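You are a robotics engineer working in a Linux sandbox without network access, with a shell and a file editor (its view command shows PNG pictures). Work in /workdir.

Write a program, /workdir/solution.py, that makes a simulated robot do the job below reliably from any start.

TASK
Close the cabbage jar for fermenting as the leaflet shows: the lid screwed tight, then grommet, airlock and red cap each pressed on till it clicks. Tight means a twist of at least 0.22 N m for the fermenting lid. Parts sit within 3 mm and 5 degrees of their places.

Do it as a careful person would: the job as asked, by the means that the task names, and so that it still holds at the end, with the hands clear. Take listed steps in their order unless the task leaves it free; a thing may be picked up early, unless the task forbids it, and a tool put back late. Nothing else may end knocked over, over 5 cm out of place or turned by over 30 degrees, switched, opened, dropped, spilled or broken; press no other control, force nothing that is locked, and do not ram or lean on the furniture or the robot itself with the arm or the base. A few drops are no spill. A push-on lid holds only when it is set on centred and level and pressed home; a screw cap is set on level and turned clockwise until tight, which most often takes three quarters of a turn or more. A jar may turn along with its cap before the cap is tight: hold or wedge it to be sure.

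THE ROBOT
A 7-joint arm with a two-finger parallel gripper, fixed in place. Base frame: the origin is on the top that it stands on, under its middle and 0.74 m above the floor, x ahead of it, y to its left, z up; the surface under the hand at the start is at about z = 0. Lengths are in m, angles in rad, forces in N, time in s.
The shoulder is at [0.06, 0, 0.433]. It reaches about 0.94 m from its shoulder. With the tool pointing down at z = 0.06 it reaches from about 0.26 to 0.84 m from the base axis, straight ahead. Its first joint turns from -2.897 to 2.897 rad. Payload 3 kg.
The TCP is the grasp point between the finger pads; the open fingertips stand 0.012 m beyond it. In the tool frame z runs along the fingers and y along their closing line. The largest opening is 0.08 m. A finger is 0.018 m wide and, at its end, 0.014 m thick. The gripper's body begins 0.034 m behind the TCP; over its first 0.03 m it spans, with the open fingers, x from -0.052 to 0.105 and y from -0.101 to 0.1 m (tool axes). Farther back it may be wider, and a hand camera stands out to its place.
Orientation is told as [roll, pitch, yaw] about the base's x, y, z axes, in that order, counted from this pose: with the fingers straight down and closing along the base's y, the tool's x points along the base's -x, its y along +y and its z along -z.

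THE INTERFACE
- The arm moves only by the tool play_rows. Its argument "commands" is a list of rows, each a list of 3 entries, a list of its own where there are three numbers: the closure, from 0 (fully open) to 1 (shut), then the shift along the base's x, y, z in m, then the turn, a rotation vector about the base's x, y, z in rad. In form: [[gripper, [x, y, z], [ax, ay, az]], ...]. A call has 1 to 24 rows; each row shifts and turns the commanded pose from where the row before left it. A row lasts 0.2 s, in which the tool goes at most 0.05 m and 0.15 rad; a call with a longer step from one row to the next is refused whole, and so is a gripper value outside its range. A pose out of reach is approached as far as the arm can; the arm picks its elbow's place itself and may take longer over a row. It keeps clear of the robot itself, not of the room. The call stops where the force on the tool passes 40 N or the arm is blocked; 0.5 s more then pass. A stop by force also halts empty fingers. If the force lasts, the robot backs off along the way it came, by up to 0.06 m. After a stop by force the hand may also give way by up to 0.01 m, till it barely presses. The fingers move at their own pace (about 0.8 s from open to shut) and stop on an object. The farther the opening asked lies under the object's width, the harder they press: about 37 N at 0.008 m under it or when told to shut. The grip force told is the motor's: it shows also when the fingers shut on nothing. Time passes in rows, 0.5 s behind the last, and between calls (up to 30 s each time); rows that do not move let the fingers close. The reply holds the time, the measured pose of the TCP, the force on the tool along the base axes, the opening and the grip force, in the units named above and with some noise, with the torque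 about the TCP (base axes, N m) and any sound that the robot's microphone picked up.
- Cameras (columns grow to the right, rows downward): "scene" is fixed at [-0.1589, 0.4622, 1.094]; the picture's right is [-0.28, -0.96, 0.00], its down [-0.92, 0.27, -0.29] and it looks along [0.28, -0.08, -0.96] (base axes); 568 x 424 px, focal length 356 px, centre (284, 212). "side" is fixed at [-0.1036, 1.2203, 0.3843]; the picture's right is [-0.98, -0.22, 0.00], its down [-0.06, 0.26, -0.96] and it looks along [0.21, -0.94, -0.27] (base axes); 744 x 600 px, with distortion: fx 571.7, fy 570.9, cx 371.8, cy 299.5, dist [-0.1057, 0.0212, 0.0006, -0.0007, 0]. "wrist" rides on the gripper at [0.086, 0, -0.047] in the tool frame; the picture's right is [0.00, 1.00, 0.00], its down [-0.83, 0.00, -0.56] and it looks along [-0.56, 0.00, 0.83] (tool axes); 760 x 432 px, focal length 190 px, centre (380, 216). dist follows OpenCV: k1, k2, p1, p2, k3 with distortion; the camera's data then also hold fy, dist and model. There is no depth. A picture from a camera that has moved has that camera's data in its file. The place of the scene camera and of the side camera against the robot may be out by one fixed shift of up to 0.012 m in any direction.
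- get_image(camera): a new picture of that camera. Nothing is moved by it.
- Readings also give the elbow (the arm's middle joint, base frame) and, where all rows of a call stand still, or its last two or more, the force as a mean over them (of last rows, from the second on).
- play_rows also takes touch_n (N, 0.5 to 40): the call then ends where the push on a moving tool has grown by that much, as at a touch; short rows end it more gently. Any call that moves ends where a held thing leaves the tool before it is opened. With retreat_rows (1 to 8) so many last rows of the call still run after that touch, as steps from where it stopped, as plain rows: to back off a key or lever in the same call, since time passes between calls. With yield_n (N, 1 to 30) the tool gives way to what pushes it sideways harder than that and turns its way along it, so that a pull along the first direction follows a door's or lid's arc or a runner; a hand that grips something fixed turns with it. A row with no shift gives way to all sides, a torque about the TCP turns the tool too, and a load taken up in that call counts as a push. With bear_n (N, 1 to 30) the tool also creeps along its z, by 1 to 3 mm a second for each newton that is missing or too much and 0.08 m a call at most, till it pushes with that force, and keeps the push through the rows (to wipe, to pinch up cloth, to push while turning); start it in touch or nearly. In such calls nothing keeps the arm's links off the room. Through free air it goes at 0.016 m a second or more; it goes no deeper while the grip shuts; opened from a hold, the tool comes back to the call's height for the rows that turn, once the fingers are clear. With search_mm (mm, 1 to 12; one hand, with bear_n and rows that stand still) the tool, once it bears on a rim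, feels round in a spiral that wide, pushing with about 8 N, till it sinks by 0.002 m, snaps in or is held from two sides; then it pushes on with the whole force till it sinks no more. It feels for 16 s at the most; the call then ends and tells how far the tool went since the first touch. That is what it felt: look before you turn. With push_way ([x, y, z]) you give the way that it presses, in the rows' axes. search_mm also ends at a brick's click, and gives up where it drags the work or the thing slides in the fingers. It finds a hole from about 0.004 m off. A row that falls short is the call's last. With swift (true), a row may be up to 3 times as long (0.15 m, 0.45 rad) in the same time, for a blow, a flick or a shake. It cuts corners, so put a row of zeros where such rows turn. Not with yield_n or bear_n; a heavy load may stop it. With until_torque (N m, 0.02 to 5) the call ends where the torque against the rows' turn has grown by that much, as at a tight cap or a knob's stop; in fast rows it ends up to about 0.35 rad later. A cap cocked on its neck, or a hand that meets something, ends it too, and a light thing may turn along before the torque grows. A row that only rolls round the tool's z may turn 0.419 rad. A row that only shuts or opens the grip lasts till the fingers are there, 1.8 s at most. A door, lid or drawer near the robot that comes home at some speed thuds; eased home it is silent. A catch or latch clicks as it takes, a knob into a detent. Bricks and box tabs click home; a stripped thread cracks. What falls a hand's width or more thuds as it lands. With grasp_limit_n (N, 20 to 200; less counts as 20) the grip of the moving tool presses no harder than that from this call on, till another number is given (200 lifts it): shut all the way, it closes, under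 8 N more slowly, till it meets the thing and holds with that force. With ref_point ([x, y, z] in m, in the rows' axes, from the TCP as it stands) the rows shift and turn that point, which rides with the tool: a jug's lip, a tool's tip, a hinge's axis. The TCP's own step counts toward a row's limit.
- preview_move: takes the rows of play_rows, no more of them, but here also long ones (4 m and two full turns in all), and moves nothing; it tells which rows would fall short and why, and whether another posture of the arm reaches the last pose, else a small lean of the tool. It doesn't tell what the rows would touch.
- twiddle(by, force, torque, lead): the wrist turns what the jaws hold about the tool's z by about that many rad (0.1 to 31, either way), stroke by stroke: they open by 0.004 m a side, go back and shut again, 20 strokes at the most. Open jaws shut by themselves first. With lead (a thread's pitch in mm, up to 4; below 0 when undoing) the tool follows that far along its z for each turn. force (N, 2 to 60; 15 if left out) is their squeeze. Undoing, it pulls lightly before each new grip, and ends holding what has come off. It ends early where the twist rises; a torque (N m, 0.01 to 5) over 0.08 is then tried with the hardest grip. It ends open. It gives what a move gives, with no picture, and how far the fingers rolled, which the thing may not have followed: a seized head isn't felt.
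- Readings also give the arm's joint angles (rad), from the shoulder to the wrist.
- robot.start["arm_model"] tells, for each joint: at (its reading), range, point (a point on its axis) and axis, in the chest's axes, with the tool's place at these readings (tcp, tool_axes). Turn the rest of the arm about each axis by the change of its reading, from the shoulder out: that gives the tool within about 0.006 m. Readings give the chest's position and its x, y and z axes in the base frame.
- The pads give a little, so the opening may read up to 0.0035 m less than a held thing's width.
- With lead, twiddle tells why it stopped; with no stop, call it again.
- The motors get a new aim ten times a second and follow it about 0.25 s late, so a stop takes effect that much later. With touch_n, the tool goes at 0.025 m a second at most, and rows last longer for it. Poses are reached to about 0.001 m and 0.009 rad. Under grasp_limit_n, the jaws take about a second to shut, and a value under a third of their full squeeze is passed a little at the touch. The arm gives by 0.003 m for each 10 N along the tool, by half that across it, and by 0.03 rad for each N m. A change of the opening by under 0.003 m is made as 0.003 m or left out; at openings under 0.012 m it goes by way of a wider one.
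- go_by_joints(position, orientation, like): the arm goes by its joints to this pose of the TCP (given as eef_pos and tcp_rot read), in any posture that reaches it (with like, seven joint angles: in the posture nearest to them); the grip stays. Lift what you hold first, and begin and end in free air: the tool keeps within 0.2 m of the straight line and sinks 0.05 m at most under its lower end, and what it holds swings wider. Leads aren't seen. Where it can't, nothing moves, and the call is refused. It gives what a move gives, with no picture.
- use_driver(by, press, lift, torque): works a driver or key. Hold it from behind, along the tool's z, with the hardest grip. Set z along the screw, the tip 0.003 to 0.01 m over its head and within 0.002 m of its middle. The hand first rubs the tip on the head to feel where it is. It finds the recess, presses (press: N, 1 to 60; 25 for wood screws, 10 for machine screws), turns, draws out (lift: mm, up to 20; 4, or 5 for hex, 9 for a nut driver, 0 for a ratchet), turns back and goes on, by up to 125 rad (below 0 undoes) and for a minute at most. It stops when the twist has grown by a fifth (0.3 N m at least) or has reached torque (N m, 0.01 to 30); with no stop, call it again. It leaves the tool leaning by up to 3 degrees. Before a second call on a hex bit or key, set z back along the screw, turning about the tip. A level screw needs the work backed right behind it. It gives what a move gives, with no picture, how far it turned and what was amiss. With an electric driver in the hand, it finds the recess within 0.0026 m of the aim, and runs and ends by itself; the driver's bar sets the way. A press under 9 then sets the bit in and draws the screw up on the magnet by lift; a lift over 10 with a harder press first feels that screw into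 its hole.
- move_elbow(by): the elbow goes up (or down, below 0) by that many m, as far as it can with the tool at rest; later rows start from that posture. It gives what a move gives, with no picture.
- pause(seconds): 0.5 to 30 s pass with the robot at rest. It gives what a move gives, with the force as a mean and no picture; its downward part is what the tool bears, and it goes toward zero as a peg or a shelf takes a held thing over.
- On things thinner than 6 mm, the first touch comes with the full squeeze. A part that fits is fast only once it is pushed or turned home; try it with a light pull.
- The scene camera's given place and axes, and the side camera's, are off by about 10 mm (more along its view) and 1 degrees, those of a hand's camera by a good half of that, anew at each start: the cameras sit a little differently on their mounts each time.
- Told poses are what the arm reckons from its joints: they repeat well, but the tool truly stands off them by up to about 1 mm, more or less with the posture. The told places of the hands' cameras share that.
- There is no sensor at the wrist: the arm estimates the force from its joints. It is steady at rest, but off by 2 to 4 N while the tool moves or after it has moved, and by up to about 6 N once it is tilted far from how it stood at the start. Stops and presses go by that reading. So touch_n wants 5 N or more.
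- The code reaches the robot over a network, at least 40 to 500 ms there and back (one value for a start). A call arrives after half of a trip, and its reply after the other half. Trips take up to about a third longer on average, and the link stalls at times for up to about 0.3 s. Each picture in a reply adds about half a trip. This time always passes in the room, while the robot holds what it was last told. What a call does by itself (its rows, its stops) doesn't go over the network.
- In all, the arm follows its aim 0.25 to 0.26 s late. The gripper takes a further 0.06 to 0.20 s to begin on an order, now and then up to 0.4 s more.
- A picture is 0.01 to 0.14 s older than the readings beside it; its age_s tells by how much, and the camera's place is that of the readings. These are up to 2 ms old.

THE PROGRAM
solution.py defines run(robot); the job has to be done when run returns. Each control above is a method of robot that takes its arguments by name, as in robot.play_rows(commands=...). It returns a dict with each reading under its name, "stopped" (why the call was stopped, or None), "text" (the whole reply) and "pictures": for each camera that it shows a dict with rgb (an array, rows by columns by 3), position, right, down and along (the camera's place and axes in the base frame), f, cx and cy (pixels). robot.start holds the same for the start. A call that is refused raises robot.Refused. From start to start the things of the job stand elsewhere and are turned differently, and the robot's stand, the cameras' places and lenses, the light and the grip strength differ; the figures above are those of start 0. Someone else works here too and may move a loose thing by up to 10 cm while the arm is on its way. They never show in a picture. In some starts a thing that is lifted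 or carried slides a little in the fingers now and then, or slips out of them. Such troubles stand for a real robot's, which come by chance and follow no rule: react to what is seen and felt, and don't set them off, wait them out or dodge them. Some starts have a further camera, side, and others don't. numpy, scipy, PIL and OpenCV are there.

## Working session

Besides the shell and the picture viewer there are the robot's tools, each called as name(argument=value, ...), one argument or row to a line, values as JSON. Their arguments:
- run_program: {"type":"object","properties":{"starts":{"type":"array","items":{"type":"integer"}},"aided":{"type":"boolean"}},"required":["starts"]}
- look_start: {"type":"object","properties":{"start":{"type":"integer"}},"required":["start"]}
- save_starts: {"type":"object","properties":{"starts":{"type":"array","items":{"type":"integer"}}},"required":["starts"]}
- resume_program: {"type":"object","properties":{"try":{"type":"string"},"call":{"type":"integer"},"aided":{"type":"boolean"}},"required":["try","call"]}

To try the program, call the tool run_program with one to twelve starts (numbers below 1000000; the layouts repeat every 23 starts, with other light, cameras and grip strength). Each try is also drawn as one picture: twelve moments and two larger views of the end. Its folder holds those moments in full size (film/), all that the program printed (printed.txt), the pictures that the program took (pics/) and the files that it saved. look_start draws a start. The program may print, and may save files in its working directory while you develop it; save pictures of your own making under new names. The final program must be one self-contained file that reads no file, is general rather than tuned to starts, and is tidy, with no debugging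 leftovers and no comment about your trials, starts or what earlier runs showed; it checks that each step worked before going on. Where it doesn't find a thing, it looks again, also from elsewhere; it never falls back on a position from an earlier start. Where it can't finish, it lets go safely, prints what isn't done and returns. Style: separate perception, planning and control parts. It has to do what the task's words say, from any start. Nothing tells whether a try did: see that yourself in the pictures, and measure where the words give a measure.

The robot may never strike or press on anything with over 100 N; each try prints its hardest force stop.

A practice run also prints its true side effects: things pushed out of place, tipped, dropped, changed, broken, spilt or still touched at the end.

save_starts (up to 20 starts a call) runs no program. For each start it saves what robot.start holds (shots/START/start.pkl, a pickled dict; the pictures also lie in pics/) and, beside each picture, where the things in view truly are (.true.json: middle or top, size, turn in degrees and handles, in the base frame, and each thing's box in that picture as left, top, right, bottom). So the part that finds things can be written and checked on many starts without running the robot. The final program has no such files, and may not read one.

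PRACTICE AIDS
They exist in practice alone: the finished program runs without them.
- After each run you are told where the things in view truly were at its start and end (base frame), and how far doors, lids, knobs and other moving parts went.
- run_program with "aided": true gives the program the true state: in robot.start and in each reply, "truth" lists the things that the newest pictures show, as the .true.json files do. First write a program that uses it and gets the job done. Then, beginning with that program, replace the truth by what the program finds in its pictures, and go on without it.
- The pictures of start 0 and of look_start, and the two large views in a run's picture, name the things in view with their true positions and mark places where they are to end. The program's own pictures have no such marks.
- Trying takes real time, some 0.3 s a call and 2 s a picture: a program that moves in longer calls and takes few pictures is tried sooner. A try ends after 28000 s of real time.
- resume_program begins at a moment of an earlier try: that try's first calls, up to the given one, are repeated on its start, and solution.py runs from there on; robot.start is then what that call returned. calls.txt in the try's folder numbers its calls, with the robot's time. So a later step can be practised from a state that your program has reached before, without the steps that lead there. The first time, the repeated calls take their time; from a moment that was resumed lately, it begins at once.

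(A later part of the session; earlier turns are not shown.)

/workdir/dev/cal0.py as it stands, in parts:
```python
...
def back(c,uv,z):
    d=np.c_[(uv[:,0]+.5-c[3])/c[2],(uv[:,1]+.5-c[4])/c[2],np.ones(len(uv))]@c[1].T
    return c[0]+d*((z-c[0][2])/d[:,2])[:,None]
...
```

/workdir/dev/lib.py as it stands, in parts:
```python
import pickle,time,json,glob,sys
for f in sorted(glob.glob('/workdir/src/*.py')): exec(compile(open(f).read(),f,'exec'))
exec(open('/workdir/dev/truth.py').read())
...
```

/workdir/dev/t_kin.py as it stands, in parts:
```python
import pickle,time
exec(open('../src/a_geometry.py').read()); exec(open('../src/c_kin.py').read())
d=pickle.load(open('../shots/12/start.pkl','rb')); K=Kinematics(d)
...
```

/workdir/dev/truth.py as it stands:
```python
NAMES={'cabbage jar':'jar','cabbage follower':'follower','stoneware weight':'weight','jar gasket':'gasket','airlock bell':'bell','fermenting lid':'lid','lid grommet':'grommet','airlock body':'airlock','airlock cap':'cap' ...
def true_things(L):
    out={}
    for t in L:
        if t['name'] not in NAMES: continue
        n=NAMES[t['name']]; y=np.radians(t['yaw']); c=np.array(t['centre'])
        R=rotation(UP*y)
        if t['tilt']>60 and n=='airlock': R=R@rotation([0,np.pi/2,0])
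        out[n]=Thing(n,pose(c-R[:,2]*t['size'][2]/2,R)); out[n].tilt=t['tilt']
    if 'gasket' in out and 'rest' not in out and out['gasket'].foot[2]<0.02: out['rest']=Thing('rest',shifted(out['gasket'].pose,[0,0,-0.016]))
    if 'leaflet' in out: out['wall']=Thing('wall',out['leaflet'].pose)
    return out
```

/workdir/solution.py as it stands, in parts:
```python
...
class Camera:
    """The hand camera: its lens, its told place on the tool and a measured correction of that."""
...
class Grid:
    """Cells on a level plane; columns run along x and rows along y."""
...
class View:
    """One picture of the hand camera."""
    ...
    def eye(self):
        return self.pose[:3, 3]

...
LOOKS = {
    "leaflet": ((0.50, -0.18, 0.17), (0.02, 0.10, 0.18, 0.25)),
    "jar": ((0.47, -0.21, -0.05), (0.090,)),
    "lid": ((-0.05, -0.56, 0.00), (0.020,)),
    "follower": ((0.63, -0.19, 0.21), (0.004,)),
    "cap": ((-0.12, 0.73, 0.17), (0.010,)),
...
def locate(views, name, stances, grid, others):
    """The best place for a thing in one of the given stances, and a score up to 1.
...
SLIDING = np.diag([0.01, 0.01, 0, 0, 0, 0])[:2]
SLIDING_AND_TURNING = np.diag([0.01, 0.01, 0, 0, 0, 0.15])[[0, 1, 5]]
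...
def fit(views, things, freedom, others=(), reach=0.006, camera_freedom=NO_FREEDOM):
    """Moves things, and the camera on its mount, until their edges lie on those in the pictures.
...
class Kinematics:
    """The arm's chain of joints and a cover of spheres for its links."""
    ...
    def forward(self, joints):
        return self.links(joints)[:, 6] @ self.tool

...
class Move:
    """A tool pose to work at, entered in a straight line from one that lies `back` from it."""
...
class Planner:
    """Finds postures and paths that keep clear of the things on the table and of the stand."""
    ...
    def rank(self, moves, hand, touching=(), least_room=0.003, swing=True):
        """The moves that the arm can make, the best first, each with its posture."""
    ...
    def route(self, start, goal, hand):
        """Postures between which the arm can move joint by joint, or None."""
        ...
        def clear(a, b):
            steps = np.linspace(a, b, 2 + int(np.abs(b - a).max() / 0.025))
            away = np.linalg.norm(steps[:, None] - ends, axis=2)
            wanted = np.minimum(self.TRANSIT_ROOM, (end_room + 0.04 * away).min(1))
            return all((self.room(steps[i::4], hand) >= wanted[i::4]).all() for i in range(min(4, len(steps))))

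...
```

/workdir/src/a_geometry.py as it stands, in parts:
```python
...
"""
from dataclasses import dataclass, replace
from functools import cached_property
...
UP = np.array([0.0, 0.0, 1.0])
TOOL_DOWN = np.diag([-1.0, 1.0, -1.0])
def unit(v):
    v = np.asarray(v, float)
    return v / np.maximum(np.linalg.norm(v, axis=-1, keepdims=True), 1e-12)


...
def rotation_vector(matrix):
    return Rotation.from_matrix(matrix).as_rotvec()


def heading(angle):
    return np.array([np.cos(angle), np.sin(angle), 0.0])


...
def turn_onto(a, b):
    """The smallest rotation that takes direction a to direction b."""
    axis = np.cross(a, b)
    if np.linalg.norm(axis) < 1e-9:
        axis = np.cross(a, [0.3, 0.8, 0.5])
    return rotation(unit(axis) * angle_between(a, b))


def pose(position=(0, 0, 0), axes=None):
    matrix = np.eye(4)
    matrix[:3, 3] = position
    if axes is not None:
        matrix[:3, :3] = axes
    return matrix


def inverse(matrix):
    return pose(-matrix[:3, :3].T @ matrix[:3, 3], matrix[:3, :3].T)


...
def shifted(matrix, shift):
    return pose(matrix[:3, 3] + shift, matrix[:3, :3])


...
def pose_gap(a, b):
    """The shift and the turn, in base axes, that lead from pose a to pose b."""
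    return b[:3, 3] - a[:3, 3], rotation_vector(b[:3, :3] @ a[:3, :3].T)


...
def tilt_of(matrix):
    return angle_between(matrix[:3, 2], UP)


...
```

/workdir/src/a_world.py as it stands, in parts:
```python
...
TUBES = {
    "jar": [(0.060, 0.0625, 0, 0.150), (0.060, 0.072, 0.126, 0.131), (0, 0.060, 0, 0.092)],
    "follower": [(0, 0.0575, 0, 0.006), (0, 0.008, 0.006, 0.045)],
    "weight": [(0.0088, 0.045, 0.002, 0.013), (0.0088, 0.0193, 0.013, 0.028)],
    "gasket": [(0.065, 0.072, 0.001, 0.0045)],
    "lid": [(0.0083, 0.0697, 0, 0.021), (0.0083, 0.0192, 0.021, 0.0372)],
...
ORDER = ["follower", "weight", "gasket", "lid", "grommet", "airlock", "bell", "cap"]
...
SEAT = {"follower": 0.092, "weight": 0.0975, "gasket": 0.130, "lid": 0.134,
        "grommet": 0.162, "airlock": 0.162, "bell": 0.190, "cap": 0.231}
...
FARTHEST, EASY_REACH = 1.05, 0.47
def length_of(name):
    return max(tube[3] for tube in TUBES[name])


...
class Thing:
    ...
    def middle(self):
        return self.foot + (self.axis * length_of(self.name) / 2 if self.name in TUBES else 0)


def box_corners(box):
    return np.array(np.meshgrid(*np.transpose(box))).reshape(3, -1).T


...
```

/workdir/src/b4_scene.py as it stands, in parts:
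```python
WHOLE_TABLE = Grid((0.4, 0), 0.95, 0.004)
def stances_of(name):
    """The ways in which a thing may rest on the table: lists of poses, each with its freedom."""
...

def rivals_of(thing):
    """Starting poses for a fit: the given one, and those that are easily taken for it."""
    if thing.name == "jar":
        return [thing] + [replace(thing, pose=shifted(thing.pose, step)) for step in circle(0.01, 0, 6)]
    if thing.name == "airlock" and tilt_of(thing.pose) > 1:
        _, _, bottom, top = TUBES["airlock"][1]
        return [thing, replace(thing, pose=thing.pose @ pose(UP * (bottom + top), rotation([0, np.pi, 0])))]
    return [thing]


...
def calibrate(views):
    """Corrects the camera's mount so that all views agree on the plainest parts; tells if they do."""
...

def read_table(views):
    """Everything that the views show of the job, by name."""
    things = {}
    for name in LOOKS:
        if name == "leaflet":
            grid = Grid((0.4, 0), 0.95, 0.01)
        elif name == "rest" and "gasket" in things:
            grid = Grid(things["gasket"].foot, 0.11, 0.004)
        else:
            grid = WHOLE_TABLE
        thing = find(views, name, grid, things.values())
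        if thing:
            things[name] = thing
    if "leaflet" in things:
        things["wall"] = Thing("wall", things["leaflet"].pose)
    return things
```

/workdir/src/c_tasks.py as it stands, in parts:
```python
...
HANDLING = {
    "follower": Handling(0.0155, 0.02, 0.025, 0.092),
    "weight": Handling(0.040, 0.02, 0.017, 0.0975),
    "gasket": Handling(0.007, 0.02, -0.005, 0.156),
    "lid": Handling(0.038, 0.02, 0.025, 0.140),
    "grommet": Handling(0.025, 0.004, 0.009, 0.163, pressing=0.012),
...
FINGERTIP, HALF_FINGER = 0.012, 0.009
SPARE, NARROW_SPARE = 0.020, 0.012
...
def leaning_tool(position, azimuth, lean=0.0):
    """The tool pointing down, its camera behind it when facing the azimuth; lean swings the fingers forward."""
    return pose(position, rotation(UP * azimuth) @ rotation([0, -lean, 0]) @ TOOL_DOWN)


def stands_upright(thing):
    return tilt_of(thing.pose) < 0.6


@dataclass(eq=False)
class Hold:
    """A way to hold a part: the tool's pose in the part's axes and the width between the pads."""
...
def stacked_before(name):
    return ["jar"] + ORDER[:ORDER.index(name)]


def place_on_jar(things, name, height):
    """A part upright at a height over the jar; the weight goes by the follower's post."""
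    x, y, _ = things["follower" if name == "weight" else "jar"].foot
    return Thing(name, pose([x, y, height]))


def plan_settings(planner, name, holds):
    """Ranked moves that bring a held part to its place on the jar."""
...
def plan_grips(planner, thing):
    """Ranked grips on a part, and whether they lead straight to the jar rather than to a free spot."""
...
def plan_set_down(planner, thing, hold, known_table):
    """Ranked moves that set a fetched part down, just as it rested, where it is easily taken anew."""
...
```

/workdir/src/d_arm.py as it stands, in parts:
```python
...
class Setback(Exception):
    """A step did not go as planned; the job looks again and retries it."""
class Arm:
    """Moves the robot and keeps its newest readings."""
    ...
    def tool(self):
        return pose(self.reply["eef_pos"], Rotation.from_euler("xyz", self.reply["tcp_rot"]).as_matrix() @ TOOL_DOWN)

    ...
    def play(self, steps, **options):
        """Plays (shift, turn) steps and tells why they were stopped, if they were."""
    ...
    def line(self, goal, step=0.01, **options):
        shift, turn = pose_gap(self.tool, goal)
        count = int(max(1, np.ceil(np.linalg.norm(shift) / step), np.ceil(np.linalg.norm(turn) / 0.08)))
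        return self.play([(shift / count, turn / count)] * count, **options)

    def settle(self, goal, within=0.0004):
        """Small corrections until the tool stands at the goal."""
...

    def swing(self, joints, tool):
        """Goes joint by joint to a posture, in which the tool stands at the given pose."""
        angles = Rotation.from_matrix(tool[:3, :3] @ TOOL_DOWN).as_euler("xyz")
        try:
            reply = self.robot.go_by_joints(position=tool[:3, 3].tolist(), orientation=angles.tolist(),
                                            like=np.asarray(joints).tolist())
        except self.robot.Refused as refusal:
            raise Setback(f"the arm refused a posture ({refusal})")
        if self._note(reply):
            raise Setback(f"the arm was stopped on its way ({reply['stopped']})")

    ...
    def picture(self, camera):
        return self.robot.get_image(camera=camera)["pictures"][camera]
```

```bash
cd /workdir && cat > src/c_views.py <<'E'
def bearing_of(point):
    return float(np.arctan2(point[1], point[0]))


def plan_view(planner, bearing, reach, height, yaw, lean, opening):
    """Ranked moves to look from about a given place; higher or nearer ones serve where that is not free."""
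    places = [(heading(bearing) * (reach + pull * (EASY_REACH - reach)) + UP * (height + higher), 10 * higher + pull)
              for higher in (0, 0.04, 0.08, 0.14) for pull in (0, 0.5, 1)]
    return planner.rank([Move(leaning_tool(place, bearing + np.radians(yaw), np.radians(lean)), opening, cost=cost)
                         for place, cost in places])


def plan_panorama(planner, first_bearing, opening):
    """Views from high up all round the front of the robot, beginning on the side where the hand is."""
    bearings = np.radians([-80, -40, 0, 40, 80]) * (1 if first_bearing < 0 else -1)
    return [plan_view(planner, bearing, 0.42, 0.42, 0, -22, opening) for bearing in bearings]


def plan_overview(planner, bearing, opening):
    """Views in many directions over the table, which show how the camera sits on the hand."""
    stations = [(0.5, -100, -20), (0.5, -50, 0), (0.55, 0, -30), (0.5, 50, 0), (0.5, 100, -20), (0.42, 0, 10)]
    return [plan_view(planner, bearing, reach, 0.34, yaw, lean, opening) for reach, yaw, lean in stations]


def plan_close_views(planner, point, height, yaws, opening):
    """Views down on a point from several sides."""
    reach = np.clip(np.hypot(*point[:2]), 0.36, 0.7)
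    return [plan_view(planner, bearing_of(point), reach, height, yaw, -12, opening) for yaw in yaws]


def moves_over(thing, height, opening):
    """The upright tool on a thing's axis at a height over its lower end, facing every way."""
    return [Move(leaning_tool(thing.foot + thing.axis * height, azimuth), opening, 0.02)
            for azimuth in np.radians(np.arange(0, 360, 10))]


def plan_press(planner, thing):
    """Ranked moves that set both fingertips on top of a part."""
    moves = moves_over(thing, length_of(thing.name) + FINGERTIP, HANDLING[thing.name].pressing)
    return planner.rank(moves, [thing.name])


def plan_stroke(planner, lid):
    """The move at which a clockwise stroke on the lid begins, and how far it has room to go."""
    handling, step = HANDLING["lid"], np.radians(10)
    moves = planner.rank(moves_over(lid, handling.tips + FINGERTIP, handling.width + NARROW_SPARE), ["lid"])
    moves = sorted((move for move in moves if move.cost < moves[0].cost + 1), key=lambda move: move.entry_joints[6])
    runs = [[move] for move in moves[:1]]
    for before, move in pairwise(moves):
        if np.abs(move.entry_joints - before.entry_joints).max() > 1.5 * step:
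            runs.append([])
        runs[-1].append(move)
    longest = max(runs, key=len, default=[])
    steps = min((len(longest) - 1) // 3 * 3, 21)
    return (longest[(len(longest) - 1 - steps) // 2:][:1], steps * step) if steps > 0 else ([], 0.0)


E
python3 - <<'E'
s=open('/workdir/src/d_arm.py').read()
i=s.index('    def swing(')
s=s[:i]+'''    def lift(self, height):
        """Straight up, unless something holds the hand back."""
        return self.line(shifted(self.tool, UP * height), step=0.005, touch_n=20)

    def feel_down(self, goal):
        """Down to a pose, or until the hand feels something; it goes gently over the last stretch."""
        if self.tool[2, 3] - goal[2, 3] > 0.014 and self.line(shifted(goal, UP * 0.010), step=0.003, touch_n=7):
            return True
        return bool(self.line(goal, step=0.001, touch_n=6))

    def screw(self, angle, push, torque):
        """Turns clockwise while pushing down; tells whether the twist rose to the given torque."""
        count = int(np.ceil(angle / 0.09))
        stopped = self.play([(np.zeros(3), -UP * angle / count)] * count, bear_n=push, until_torque=torque)
        if stopped and "torque" not in stopped:
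            raise Setback(f"the turn was stopped ({stopped})")
        return bool(stopped)

    def swing(self, joints, tool):
        """Goes joint by joint to a posture with the tool at the given pose; tells whether the arm agreed."""
        angles = Rotation.from_matrix(tool[:3, :3] @ TOOL_DOWN).as_euler("xyz")
        try:
            reply = self.robot.go_by_joints(position=tool[:3, 3].tolist(), orientation=angles.tolist(),
                                            like=np.asarray(joints).tolist())
        except self.robot.Refused:
            return False
        if self._note(reply):
            raise Setback(f"the arm was stopped on its way ({reply['stopped']})")
        return True

    def open_to(self, width):
        closure = 1 - np.clip(width, 0, self.FULL_OPENING) / self.FULL_OPENING
        if abs(closure - self.closure) > 0.01:
            self.closure = closure
            self.hold()

    def picture(self):
        """A picture of the hand camera, taken at rest."""
        self.hold(2)
        return self.robot.get_image(camera="wrist")["pictures"]["wrist"]


'''
open('/workdir/src/d_arm.py','w').write(s)
E
cat > src/e_job.py <<'E'
# =============================================================================
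# The job
# =============================================================================

class Workplace:
    """The arm, its camera and what they have found on the table."""

    def __init__(self, robot):
        self.arm = Arm(robot)
        self.camera = Camera(robot.start["pictures"]["wrist"], self.arm.tool)
        self.things = {}
        self.planner = Planner(Kinematics(robot.start), self.things)
        self.known_table = []
        self.held = None

    @property
    def load(self):
        """The held part where it is now."""
        return Thing(self.held.name, self.arm.tool @ self.held.pose)

    def go(self, moves):
        """Travels to the entry of the best move that the arm agrees to, and returns that move."""
        for move in (moves[index] for index in (0, 1, 3, 7, 15, 31) if index < len(moves)):
            if self.held is None:
                self.arm.open_to(move.opening)
            path = self.planner.route(self.arm.joints, move.entry_joints, self.arm.opening, self.held)
            if path and all(self._follow(posture) for posture in path):
                self.arm.settle(move.entry, within=0.001)
                return move
        raise Setback("the arm finds no way there")

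    def _follow(self, posture):
        hops = int(np.ceil(np.abs(posture - self.arm.joints).max() - 0.003))
        return all(self.arm.swing(joints, self.planner.arm.forward(joints)[0])
                   for joints in np.linspace(self.arm.joints, posture, hops + 1)[1:])

    def look(self):
        return View(self.camera, self.arm.picture(), self.arm.opening)

    def look_from(self, stations):
        """A view from each station that the arm gets to."""
        views = []
        for moves in filter(None, stations):
            with suppress(Setback):
                self.go(moves)
                views.append(self.look())
        if not views:
            raise Setback("the arm gets to no place to look from")
        return views

    def look_at(self, point, height, yaws):
        return self.look_from(plan_close_views(self.planner, point, height, yaws, 0.08))

    def measure(self, views, things, freedom, reach=0.005):
        """Fits things, which move as one, to the views; also tells how well the best of them is confirmed."""
        names = [thing.name for thing in things] + ["wall"]
        around = list(self.things.values()) + ([self.load] if self.held else [])
        fitted, confirmed = fit(views, things, freedom, [t for t in around if t.name not in names], reach, jointly=True)
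        return fitted, confirmed.max()

    def survey(self):
        """Finds everything on the table, looking from further places until nothing is missing."""
        views = self.look_from(plan_panorama(self.planner, bearing_of(self.arm.tool[:3, 3]), 0.08))
        self.things.update(sketch_table(views))
        bearing = bearing_of(sum((thing.foot for thing in self.things.values() if thing.name in TUBES), heading(0) / 100))
        for aside in (0, -0.6, 0.6):
            views += self.look_from(plan_overview(self.planner, bearing + aside, 0.08))
            if calibrate(views):
                found = read_table(views)
                self.things.clear()
                self.things.update(found)
                if found.keys() >= LOOKS.keys():
                    break
        missing = [name for name in TUBES if name not in self.things or self.things[name].doubt]
        if missing:
            raise Setback(f"not found: {', '.join(missing)}")
        self.known_table = [thing.foot for thing in self.things.values() if thing.name != "wall"]


class Job:
    """Puts the parts on the jar one by one, and retries a step that went wrong."""

    ATTEMPTS = 6

    def __init__(self, robot):
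        self.place = Workplace(robot)
        self.arm, self.things, self.planner = self.place.arm, self.place.things, self.place.planner
        self.done = []
        self.hold_width = 0.0
        self.clicks_before = 0

    def assemble(self, name):
        for _ in range(self.ATTEMPTS):
            try:
                if name not in self.things and not self.place.held:
                    raise Setback("it is not in sight")
                self.fetch(name)
                self.set_on_jar(name)
                self.inspect(name)
                if name == "lid":
                    self.screw_lid()
                elif HANDLING[name].pressing:
                    self.press_home(name)
                self.done.append(name)
                return
            except Setback as setback:
                print(f"{name}: {setback}; looking again")
                self.recover(name)
        raise Setback(f"the {name} did not get to its place")

    # --- taking a part ---

    def fetch(self, name):
        """Gets a part into the hand in a hold that suits the jar, by way of a free spot if need be."""
        for _ in range(3):
            if self.place.held:
                return
            grips, direct = plan_grips(self.planner, self.things[name])
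            rested = self.take(name, grips)
            if not direct:
                self.set_down(rested)
        if not self.place.held:
            raise Setback("no hold on it suits the jar")

    def take(self, name, grips):
        """Grips a part and lifts it; returns the part as it rested."""
        move = self.place.go(grips)
        grip = inverse(self.things[name].pose) @ move.tool
        goal = self.confirm_rest(name).pose @ grip
        self.arm.settle(shifted(goal, UP * move.rise), within=0.001)
        if self.arm.line(goal, step=0.004, touch_n=8):
            raise Setback("the hand met something on its way down")
        self.arm.settle(self.confirm_rest(name).pose @ grip)
        self.arm.open_to(min(move.hold.width, self.arm.opening) - HANDLING[name].squeeze)
        rested = self.things.pop(name)
        self.place.held = Thing(name, inverse(self.arm.tool) @ rested.pose)
        self.hold_width, self.clicks_before = move.hold.width, self.arm.clicks
        self.check_hold(self.place.look(), freedom_at_rest(rested))
        rested = self.place.load
        if self.arm.lift(move.rise):
            raise Setback("it does not come up")
        return rested

    def confirm_rest(self, name):
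        """Measures anew where a part rests, which must be about where it was seen last."""
        before = self.things[name]
        (thing,), confirmed = self.place.measure([self.place.look()], [before], freedom_at_rest(before))
        if confirmed < 0.3 or np.linalg.norm(thing.middle - before.middle) > 0.008:
            raise Setback("it is not where it was")
        self.things[name] = thing
        return thing

    def check_hold(self, view, freedom):
        """Measures how the held part sits between the fingers."""
        (load,), confirmed = self.place.measure([view], [self.place.load], freedom, reach=0.006)
        if confirmed < 0.25 or self.arm.opening < 0.5 * HANDLING[load.name].width:
            self.place.held = None
            raise Setback("it is not in the hand")
        self.place.held = Thing(load.name, inverse(self.arm.tool) @ load.pose)

    def set_down(self, rested):
        """Sets the held part on a free spot, as it rested before."""
        hold = Hold(inverse(self.place.held.pose), self.hold_width)
        move = self.place.go(plan_set_down(self.planner, rested, hold, self.place.known_table))
        self.check_hold(self.place.look(), freedom_in_hand(self.arm.tool, self.place.load))
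        slid = inverse(hold.tool) - self.place.held.pose
        self.arm.feel_down(shifted(move.tool, UP * ((move.tool @ slid)[2, 3] - 0.002)))
        self.let_go(move.rise)
        self.find_again(rested.name, self.things[rested.name].middle)

    def let_go(self, rise):
        self.things[self.place.held.name], self.place.held = self.place.load, None
        self.arm.open_to(self.arm.opening + NARROW_SPARE)
        self.arm.lift(rise)

    # --- putting it on the jar ---

    def set_on_jar(self, name):
        handling = HANDLING[name]
        for _ in range(3):
            hold = Hold(inverse(self.place.held.pose), self.hold_width)
            move = self.place.go(plan_settings(self.planner, name, {hold: 0.0}))
            self.sight(name)
            if tilt_of(self.place.load.pose) < 0.07:
                break
        self.arm.settle(self.aim(name, handling.let_go + move.rise), within=0.001)
        if self.arm.line(self.aim(name, handling.let_go + move.rise - 0.014), step=0.003, touch_n=7):
            raise Setback("it met something above the jar")
        self.sight(name)
        self.arm.settle(self.aim(name, self.place.load.foot[2]))
        touched = self.arm.feel_down(self.aim(name, handling.let_go - 0.003))
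        if self.place.load.foot[2] > handling.let_go + 0.004:
            raise Setback("it caught on an edge")
        if touched and handling.let_go - SEAT[name] > 0.02:
            self.arm.lift(0.003)
        self.let_go(move.rise)

    def sight(self, name):
        """Measures the held part and the jar under it in one picture."""
        view = self.place.look()
        self.check_hold(view, freedom_in_hand(self.arm.tool, self.place.load))
        self.confirm_stack([view], name)

    def confirm_stack(self, views, name):
        """Measures anew where the jar stands with what is on it."""
        stack = stacked_before(name)
        marks = [self.things[mark] for mark in ("lid", "grommet", "airlock") if mark in stack] or [self.things["jar"]]
        fitted, confirmed = self.place.measure(views, marks, SLIDING / 4, reach=0.003)
        shift = fitted[0].foot - marks[0].foot
        if confirmed < 0.2 or np.linalg.norm(shift) > 0.006:
            raise Setback("the jar is not where it was")
        self.shift_stack(stack, shift)

    def shift_stack(self, stack, shift):
        for name in stack:
            self.things[name] = Thing(name, shifted(self.things[name].pose, shift))

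    def aim(self, name, height):
        """The tool pose, next to the present one, that has the held part upright over its place."""
        load = self.place.load
        levelled = turn_onto(load.axis, UP) if tilt_of(load.pose) > 0.025 else np.eye(3)
        target = pose(place_on_jar(self.things, name, height).foot, levelled @ load.pose[:3, :3])
        return target @ inverse(self.place.held.pose)

    def inspect(self, name):
        """Checks that a part that was let go sits level, centred and low enough."""
        height = SEAT[name] if HANDLING[name].let_go - SEAT[name] > 0.02 else HANDLING[name].let_go
        expected = self.things[name] = place_on_jar(self.things, name, height)
        views = self.place.look_at(expected.foot, max(height + length_of(name), 0.15) + 0.06, (-60, 60))
        self.confirm_stack(views, name)
        expected = place_on_jar(self.things, name, height)
        (thing,), confirmed = self.place.measure(views, [expected], LEANING / 2)
        if confirmed < 0.25 or np.abs(thing.foot - expected.foot).max() > 0.004 or tilt_of(thing.pose) > 0.12:
            raise Setback("it does not sit right")
        self.things[name] = Thing(name, pose([*thing.middle[:2], height]))

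    def screw_lid(self):
        """Turns the lid stroke by stroke, pushing the jar onto the table, until it has stopped twice."""
        moves, angle = plan_stroke(self.planner, self.things["lid"])
        move = self.place.go(moves)
        stops, turned = 0, 0.0
        while stops < 2:
            if turned > 8 * np.pi:
                raise Setback("it does not get tight")
            if not self.arm.feel_down(shifted(move.tool, -UP * 0.014)):
                raise Setback("the fingers do not find it")
            foot = self.arm.tool[2, 3] - FINGERTIP - TUBES["lid"][0][3]
            move = replace(move, tool=shifted(move.tool, UP * (self.arm.tool[2, 3] + 0.004 - move.tool[2, 3])))
            self.arm.open_to(0)
            stops = stops + 1 if self.arm.screw(angle, push=25, torque=0.6) else 0
            turned += angle
            self.arm.open_to(move.opening)
            self.arm.lift(0.014)
            if stops < 2:
                self.arm.turn_to(shifted(move.tool, UP * 0.004), angle)
        if foot > SEAT["lid"] + 0.0045:
            raise Setback("it has stopped too high")
        self.things["lid"] = Thing("lid", pose([*self.things["lid"].foot[:2], SEAT["lid"]]))

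    def press_home(self, name):
        """Presses on a part, harder and harder, until it clicks."""
        move = self.place.go(plan_press(self.planner, self.things[name]))
        self.arm.settle(move.entry)
        self.arm.feel_down(shifted(move.tool, -UP * 0.005))
        for force in (12, 18, 24, 30):
            self.arm.hold(8, bear_n=force)
            if self.arm.clicks > self.clicks_before:
                break
        self.arm.lift(0.03)
        if self.arm.clicks == self.clicks_before:
            raise Setback("it did not click")
        self.things[name] = Thing(name, pose([*self.things[name].foot[:2], SEAT[name]]))

    # --- after a setback ---

    def recover(self, name):
        """Draws the hand back and finds the jar and the part anew."""
        self.arm.lift(0.05)
        if not self.place.held:
            self.find_again(name, self.things[name].middle if name in self.things else self.arm.tool[:3, 3])

    def find_again(self, name, near):
        """Looks for a part around a point, then all over the table."""
        self.things.pop(name, None)
        views = self.place.look_at(near, 0.22, (-80, 0, 80))
        thing = find(views, name, Grid(near, 0.17, 0.002), self.things.values())
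        if thing is None:
            views += self.place.look_from(plan_panorama(self.planner, bearing_of(near), 0.08))
            thing = find(views, name, WHOLE_TABLE, self.things.values())
        if thing:
            self.things[name] = thing

    def withdraw(self):
        """Leaves the hand empty and clear of everything."""
        with suppress(Setback):
            self.arm.lift(0.04)
            self.place.go(plan_view(self.planner, bearing_of(self.arm.tool[:3, 3]), 0.4, 0.38, 0, 0, 0.08))


def run(robot):
    job = Job(robot)
    try:
        job.place.survey()
        for name in ORDER:
            job.assemble(name)
        print("The jar is closed.")
    except Setback as setback:
        print(f"Stopped: {setback}. Not done: {', '.join(name for name in ORDER if name not in job.done)}.")
    job.withdraw()
E
python3 - <<'E'
import re
p='/workdir/src/'
s=open(p+'a_geometry.py').read()
s=s.replace('from dataclasses','from contextlib import suppress\nfrom dataclasses')
open(p+'a_geometry.py','w').write(s)
s=open(p+'b4_scene.py').read()
s=s.replace('def read_table','''def sketch_table(views):
    """Rough places of the plainest things, enough to know where to look and what to keep clear of."""
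    things = {}
    for name in ("leaflet", "jar", "lid", "follower", "cap", "gasket"):
        (thing, score), = locate(views, name, stances_of(name)[0][0], Grid((0.4, 0), 0.95, 0.008), [])
        if score > 0.25:
            things[name] = replace(thing, doubt=0.02)
    if "leaflet" in things:
        things["wall"] = Thing("wall", things["leaflet"].pose)
    return things


def read_table''')
s=s.replace('def rivals_of','''def freedom_at_rest(thing):
    return SLIDING if tilt_of(thing.pose) < 0.01 else LEANING / 2 if stands_upright(thing) else SLIDING_AND_TURNING


def freedom_in_hand(tool, load):
    """A held part may sink between the pads and swing about their closing line."""
    across, closing, along = tool[:3, :3].T
    swing = 0.06 * closing
    shifts = [0.001 * across, 0.0006 * closing, 0.002 * along, 0.004 * UP, np.cross(swing, load.middle - tool[:3, 3])]
    return np.c_[shifts, np.outer([0, 0, 0, 0, 1], swing)]


def rivals_of''')
open(p+'b4_scene.py','w').write(s)
s=open(p+'c_tasks.py').read()
s=s.replace('''def stands_upright(thing):
    return tilt_of(thing.pose) < 0.6


''','')
open(p+'c_tasks.py','w').write(s)
s=open(p+'a_world.py').read()
s=s.replace('def box_corners','''def stands_upright(thing):
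    return tilt_of(thing.pose) < 0.6


def box_corners''')
open(p+'a_world.py','w').write(s)
s=open(p+'d_arm.py').read()
s=s.replace('    def swing(','''    def turn_back(self, goal):
        """Goes to a pose of the upright tool by turning anticlockwise, if need be by more than half a turn."""
        shift, turn = pose_gap(self.tool, goal)
        turn = turn - 2 * np.pi * unit(turn) * (turn[2] < -1)
        count = int(np.linalg.norm(turn) / 0.14) + 1
        self.play([(shift / count, turn / count)] * count)
        self.settle(goal)

    def swing(''')
open(p+'d_arm.py','w').write(s)
s=open(p+'e_job.py').read()
s=s.replace('self.arm.turn_to(shifted(move.tool, UP * 0.004), angle)','self.arm.turn_back(shifted(move.tool, UP * 0.004))')
open(p+'e_job.py','w').write(s)
E
cat > dev/log.py <<'E'
# ---- development logging ----
import time as _time
_T={}; _n=[0,0]
def _log(*a): print(*a,flush=True)
_gp=Arm.picture
def _pic(self):
    self.hold(2); o=self.robot.get_image(camera='wrist'); _n[0]+=1; _T.clear()
    for t in o.get('truth',[]): _T[NAMES.get(t['name'])]=t
    if o.get('heard'): _log('   HEARD in picture',o['heard'])
    return o['pictures']['wrist']
Arm.picture=_pic
_no=Arm._note
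def _note(self,r):
    if r.get('heard'): _log('   HEARD',r['heard'],'t',r['clock'])
    if r['stopped']: _log('   stop t',r['clock'],r['eef_pos'],r['contact_force'],r['stopped'][:70])
    return _no(self,r)
Arm._note=_note
_sw=Arm.swing
def _swing(self,j,t):
    ok=_sw(self,j,t)
    if not ok: _log('   REFUSED',np.round(self.joints,2),np.round(j,2))
    elif np.abs(self.joints-j).max()>0.15: _log('   posture off',np.round(self.joints-j,2))
    return ok
Arm.swing=_swing
def _err(t):
    u=_T.get(t.name)
    return '' if not u else 'err %s tilt %.0f/%d'%(np.round((t.middle-u['centre'])*1000,1),np.degrees(tilt_of(t.pose)),u['tilt'])
_me=Workplace.measure
def _measure(self,views,things,freedom,reach=0.005):
    f,c=_me(self,views,things,freedom,reach)
    _log('  pic',_n[0],'fit','+'.join(t.name for t in things),'HELD' if self.held and self.held.name==things[0].name else '','conf %.2f'%c,'moved',np.round((f[0].middle-things[0].middle)*1000,1),_err(f[0]),'w %.4f ff %.1f'%(self.arm.opening,self.arm.reply['finger_force']))
    return f,c
Workplace.measure=_measure
def _trace(cls,name):
    g=getattr(cls,name)
    def w(self,*a):
        _log(name,*[x for x in a if isinstance(x,str)],'t',self.arm.reply['clock'],np.round(self.arm.tool[:3,3],4))
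        return g(self,*a)
    setattr(cls,name,w)
for _k in ('take','set_down','let_go','set_on_jar','inspect','screw_lid','press_home','find_again','withdraw'): _trace(Job,_k)
_su=Workplace.survey
def _survey(self):
    _su(self); _log('survey',_n[0],'pics',np.round(self.camera.correction[:3,3]*1000,1),np.round(np.degrees(rotation_vector(self.camera.correction[:3,:3])),2))
    import pickle; pickle.dump((self.camera.correction,{k:t.pose for k,t in self.things.items()}),open('state.pkl','wb'))
Workplace.survey=_survey
_fi=find
def find(views,name,*a,**k):
    t=_fi(views,name,*a,**k)
    if _n[0]>11 or t is None: _log('  find',name,t and (np.round(t.middle,3),_err(t)))
    return t
E
cat > dev/mk.sh <<'E'
#!/bin/bash
# "mk.sh" builds the plain program, "mk.sh log" adds development logging
cd /workdir
if [ "$1" = log ]; then cat src/*.py dev/truth.py dev/log.py $2 > solution.py; else cat src/*.py > solution.py; fi
python3 -c "import ast;ast.parse(open('solution.py').read())"; wc -l solution.py
E
dev/mk.sh log; python3 -m pyflakes solution.py 2>/dev/null | head
```

```text
1617 solution.py
```

run_program(
  starts=[21],
  aided=true,
)

```text
start 21: the program ran to its end; ended at 824 s after 577 calls; force stops 0; side effects: none; picture: runs/025_start21/film.png
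truly, at the start (base frame, m): cabbage jar middle [0.12, 0.424, 0.075], turned 45.0 degrees; cabbage follower middle [0.34, 0.545, 0.023], turned 152.0 degrees; stoneware weight middle [0.107, 0.779, 0.014], turned -63.0 degrees; jar gasket middle [0.338, 0.778, 0.018], turned -74.0 degrees; airlock bell middle [0.369, 0.012, 0.018], turned -138.0 degrees; fermenting lid middle [0.37, 0.26, 0.019], turned -90.0 degrees; lid grommet middle [0.268, 0.109, 0.009], turned -78.0 degrees; airlock body middle [0.278, 0.399, 0.018], turned 73.0 degrees; airlock cap middle [0.343, 0.128, 0.006], turned 89.0 degrees; airlock block middle [0.21, 0.24, 0.012], turned -90.0 degrees
truly, at the end (base frame, m): cabbage jar middle [0.119, 0.424, 0.075], turned 43.0 degrees; cabbage follower middle [0.119, 0.424, 0.115], turned -80.0 degrees; stoneware weight middle [0.119, 0.424, 0.111], turned 106.0 degrees; jar gasket middle [0.119, 0.424, 0.132], turned 58.0 degrees; airlock bell middle [0.119, 0.426, 0.208], turned -59.0 degrees; fermenting lid middle [0.119, 0.424, 0.153], turned -12.0 degrees; lid grommet middle [0.119, 0.424, 0.171], turned -33.0 degrees; airlock body middle [0.119, 0.424, 0.201], turned 82.0 degrees; airlock cap middle [0.343, 0.128, 0.006], turned 89.0 degrees
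ed [-0.4  2.   2. ] err [-0.2  1.1  1.4] tilt 4/0 w 0.0202 ff 18.7
  pic 69 fit lid+grommet+airlock  conf 0.78 moved [ 0.4 -0.6  0. ] err [ 0.  -0.3 -0.4] tilt 0/0 w 0.0202 ff 18.7
  pic 70 fit bell HELD conf 0.82 moved [-0.  -0.5  0.1] err [-0.4  1.1  1.2] tilt 0/4 w 0.0202 ff 18.4
  pic 70 fit lid+grommet+airlock  conf 0.76 moved [-0.1  0.2  0. ] err [-0.1 -0.1 -0.4] tilt 0/0 w 0.0202 ff 18.4
   stop t 668.3 [0.1187, 0.4243, 0.2538] [-0.7, -2.0, 0.9] stopped in row 10: the force on the tool changed by as much as was ask
let_go t 669.1 [0.1187 0.4243 0.2563]
inspect bell t 672.6 [0.119  0.4241 0.3036]
  pic 72 fit lid+grommet+airlock  conf 0.69 moved [-0.3  0.7  0. ] err [-0.4  0.6 -0.4] tilt 0/0 w 0.0799 ff 0.0
  pic 72 fit bell  conf 0.00 moved [0. 0. 0.] err [-0.6 -1.8 -0.5] tilt 0/0 w 0.0799 ff 0.0
bell: it does not sit right; looking again
find_again bell t 692.4 [0.1182 0.4235 0.3352]
   posture off [-0.15 -0.    0.15  0.    0.   -0.01 -0.  ]
   posture off [-0.15 -0.    0.15  0.   -0.01 -0.    0.  ]
   posture off [-0.2   0.    0.2  -0.    0.02 -0.   -0.01]
   posture off [-0.21  0.    0.21 -0.    0.    0.   -0.  ]
  find bell None
  find bell (array([ 0.128, -0.804,  0.018]), 'err [    9.1 -1229.7  -190.5] tilt 0/0')
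take bell t 726.9 [ 0.0723 -0.4135  0.4195]
  pic 81 fit bell  conf 0.33 moved [-1.9 -2.8  0. ] err [    7.2 -1232.4  -190.5] tilt 0/0 w 0.0410 ff 0.0
   stop t 738.4 [0.1268, -0.8059, 0.1006] [-0.7, -1.0, 0.7] stopped in row 5: the force on the tool changed by as much as was aske
bell: the hand met something on its way down; looking again
find_again bell t 741.2 [ 0.126  -0.8051  0.1494]
  find bell (array([ 0.131, -0.793,  0.018]), 'err [   11.9 -1218.8  -190.5] tilt 0/0')
take bell t 755.1 [ 0.1081 -0.6917  0.2201]
  pic 85 fit bell  conf 0.25 moved [-2.3  1.8  0. ] err [    9.5 -1217.   -190.5] tilt 0/0 w 0.0410 ff 0.2
bell: it is not where it was; looking again
find_again bell t 765.7 [ 0.1304 -0.7911  0.1595]
  find bell (array([ 0.131, -0.793,  0.018]), 'err [   11.6 -1219.1  -190.5] tilt 0/0')
take bell t 786.5 [ 0.1139 -0.6911  0.2199]
  pic 89 fit bell  conf 0.24 moved [-2.   3.7  0. ] err [    9.6 -1215.4  -190.5] tilt 0/0 w 0.0410 ff 0.0
bell: it is not where it was; looking again
find_again bell t 797.0 [ 0.13   -0.7913  0.1596]
  find bell (array([ 0.131, -0.793,  0.018]), 'err [   11.7 -1219.1  -190.5] tilt 0/0')
Stopped: the bell did not get to its place. Not done: bell, cap.
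withdraw t 817.8 [ 0.1138 -0.6909  0.2199]
```

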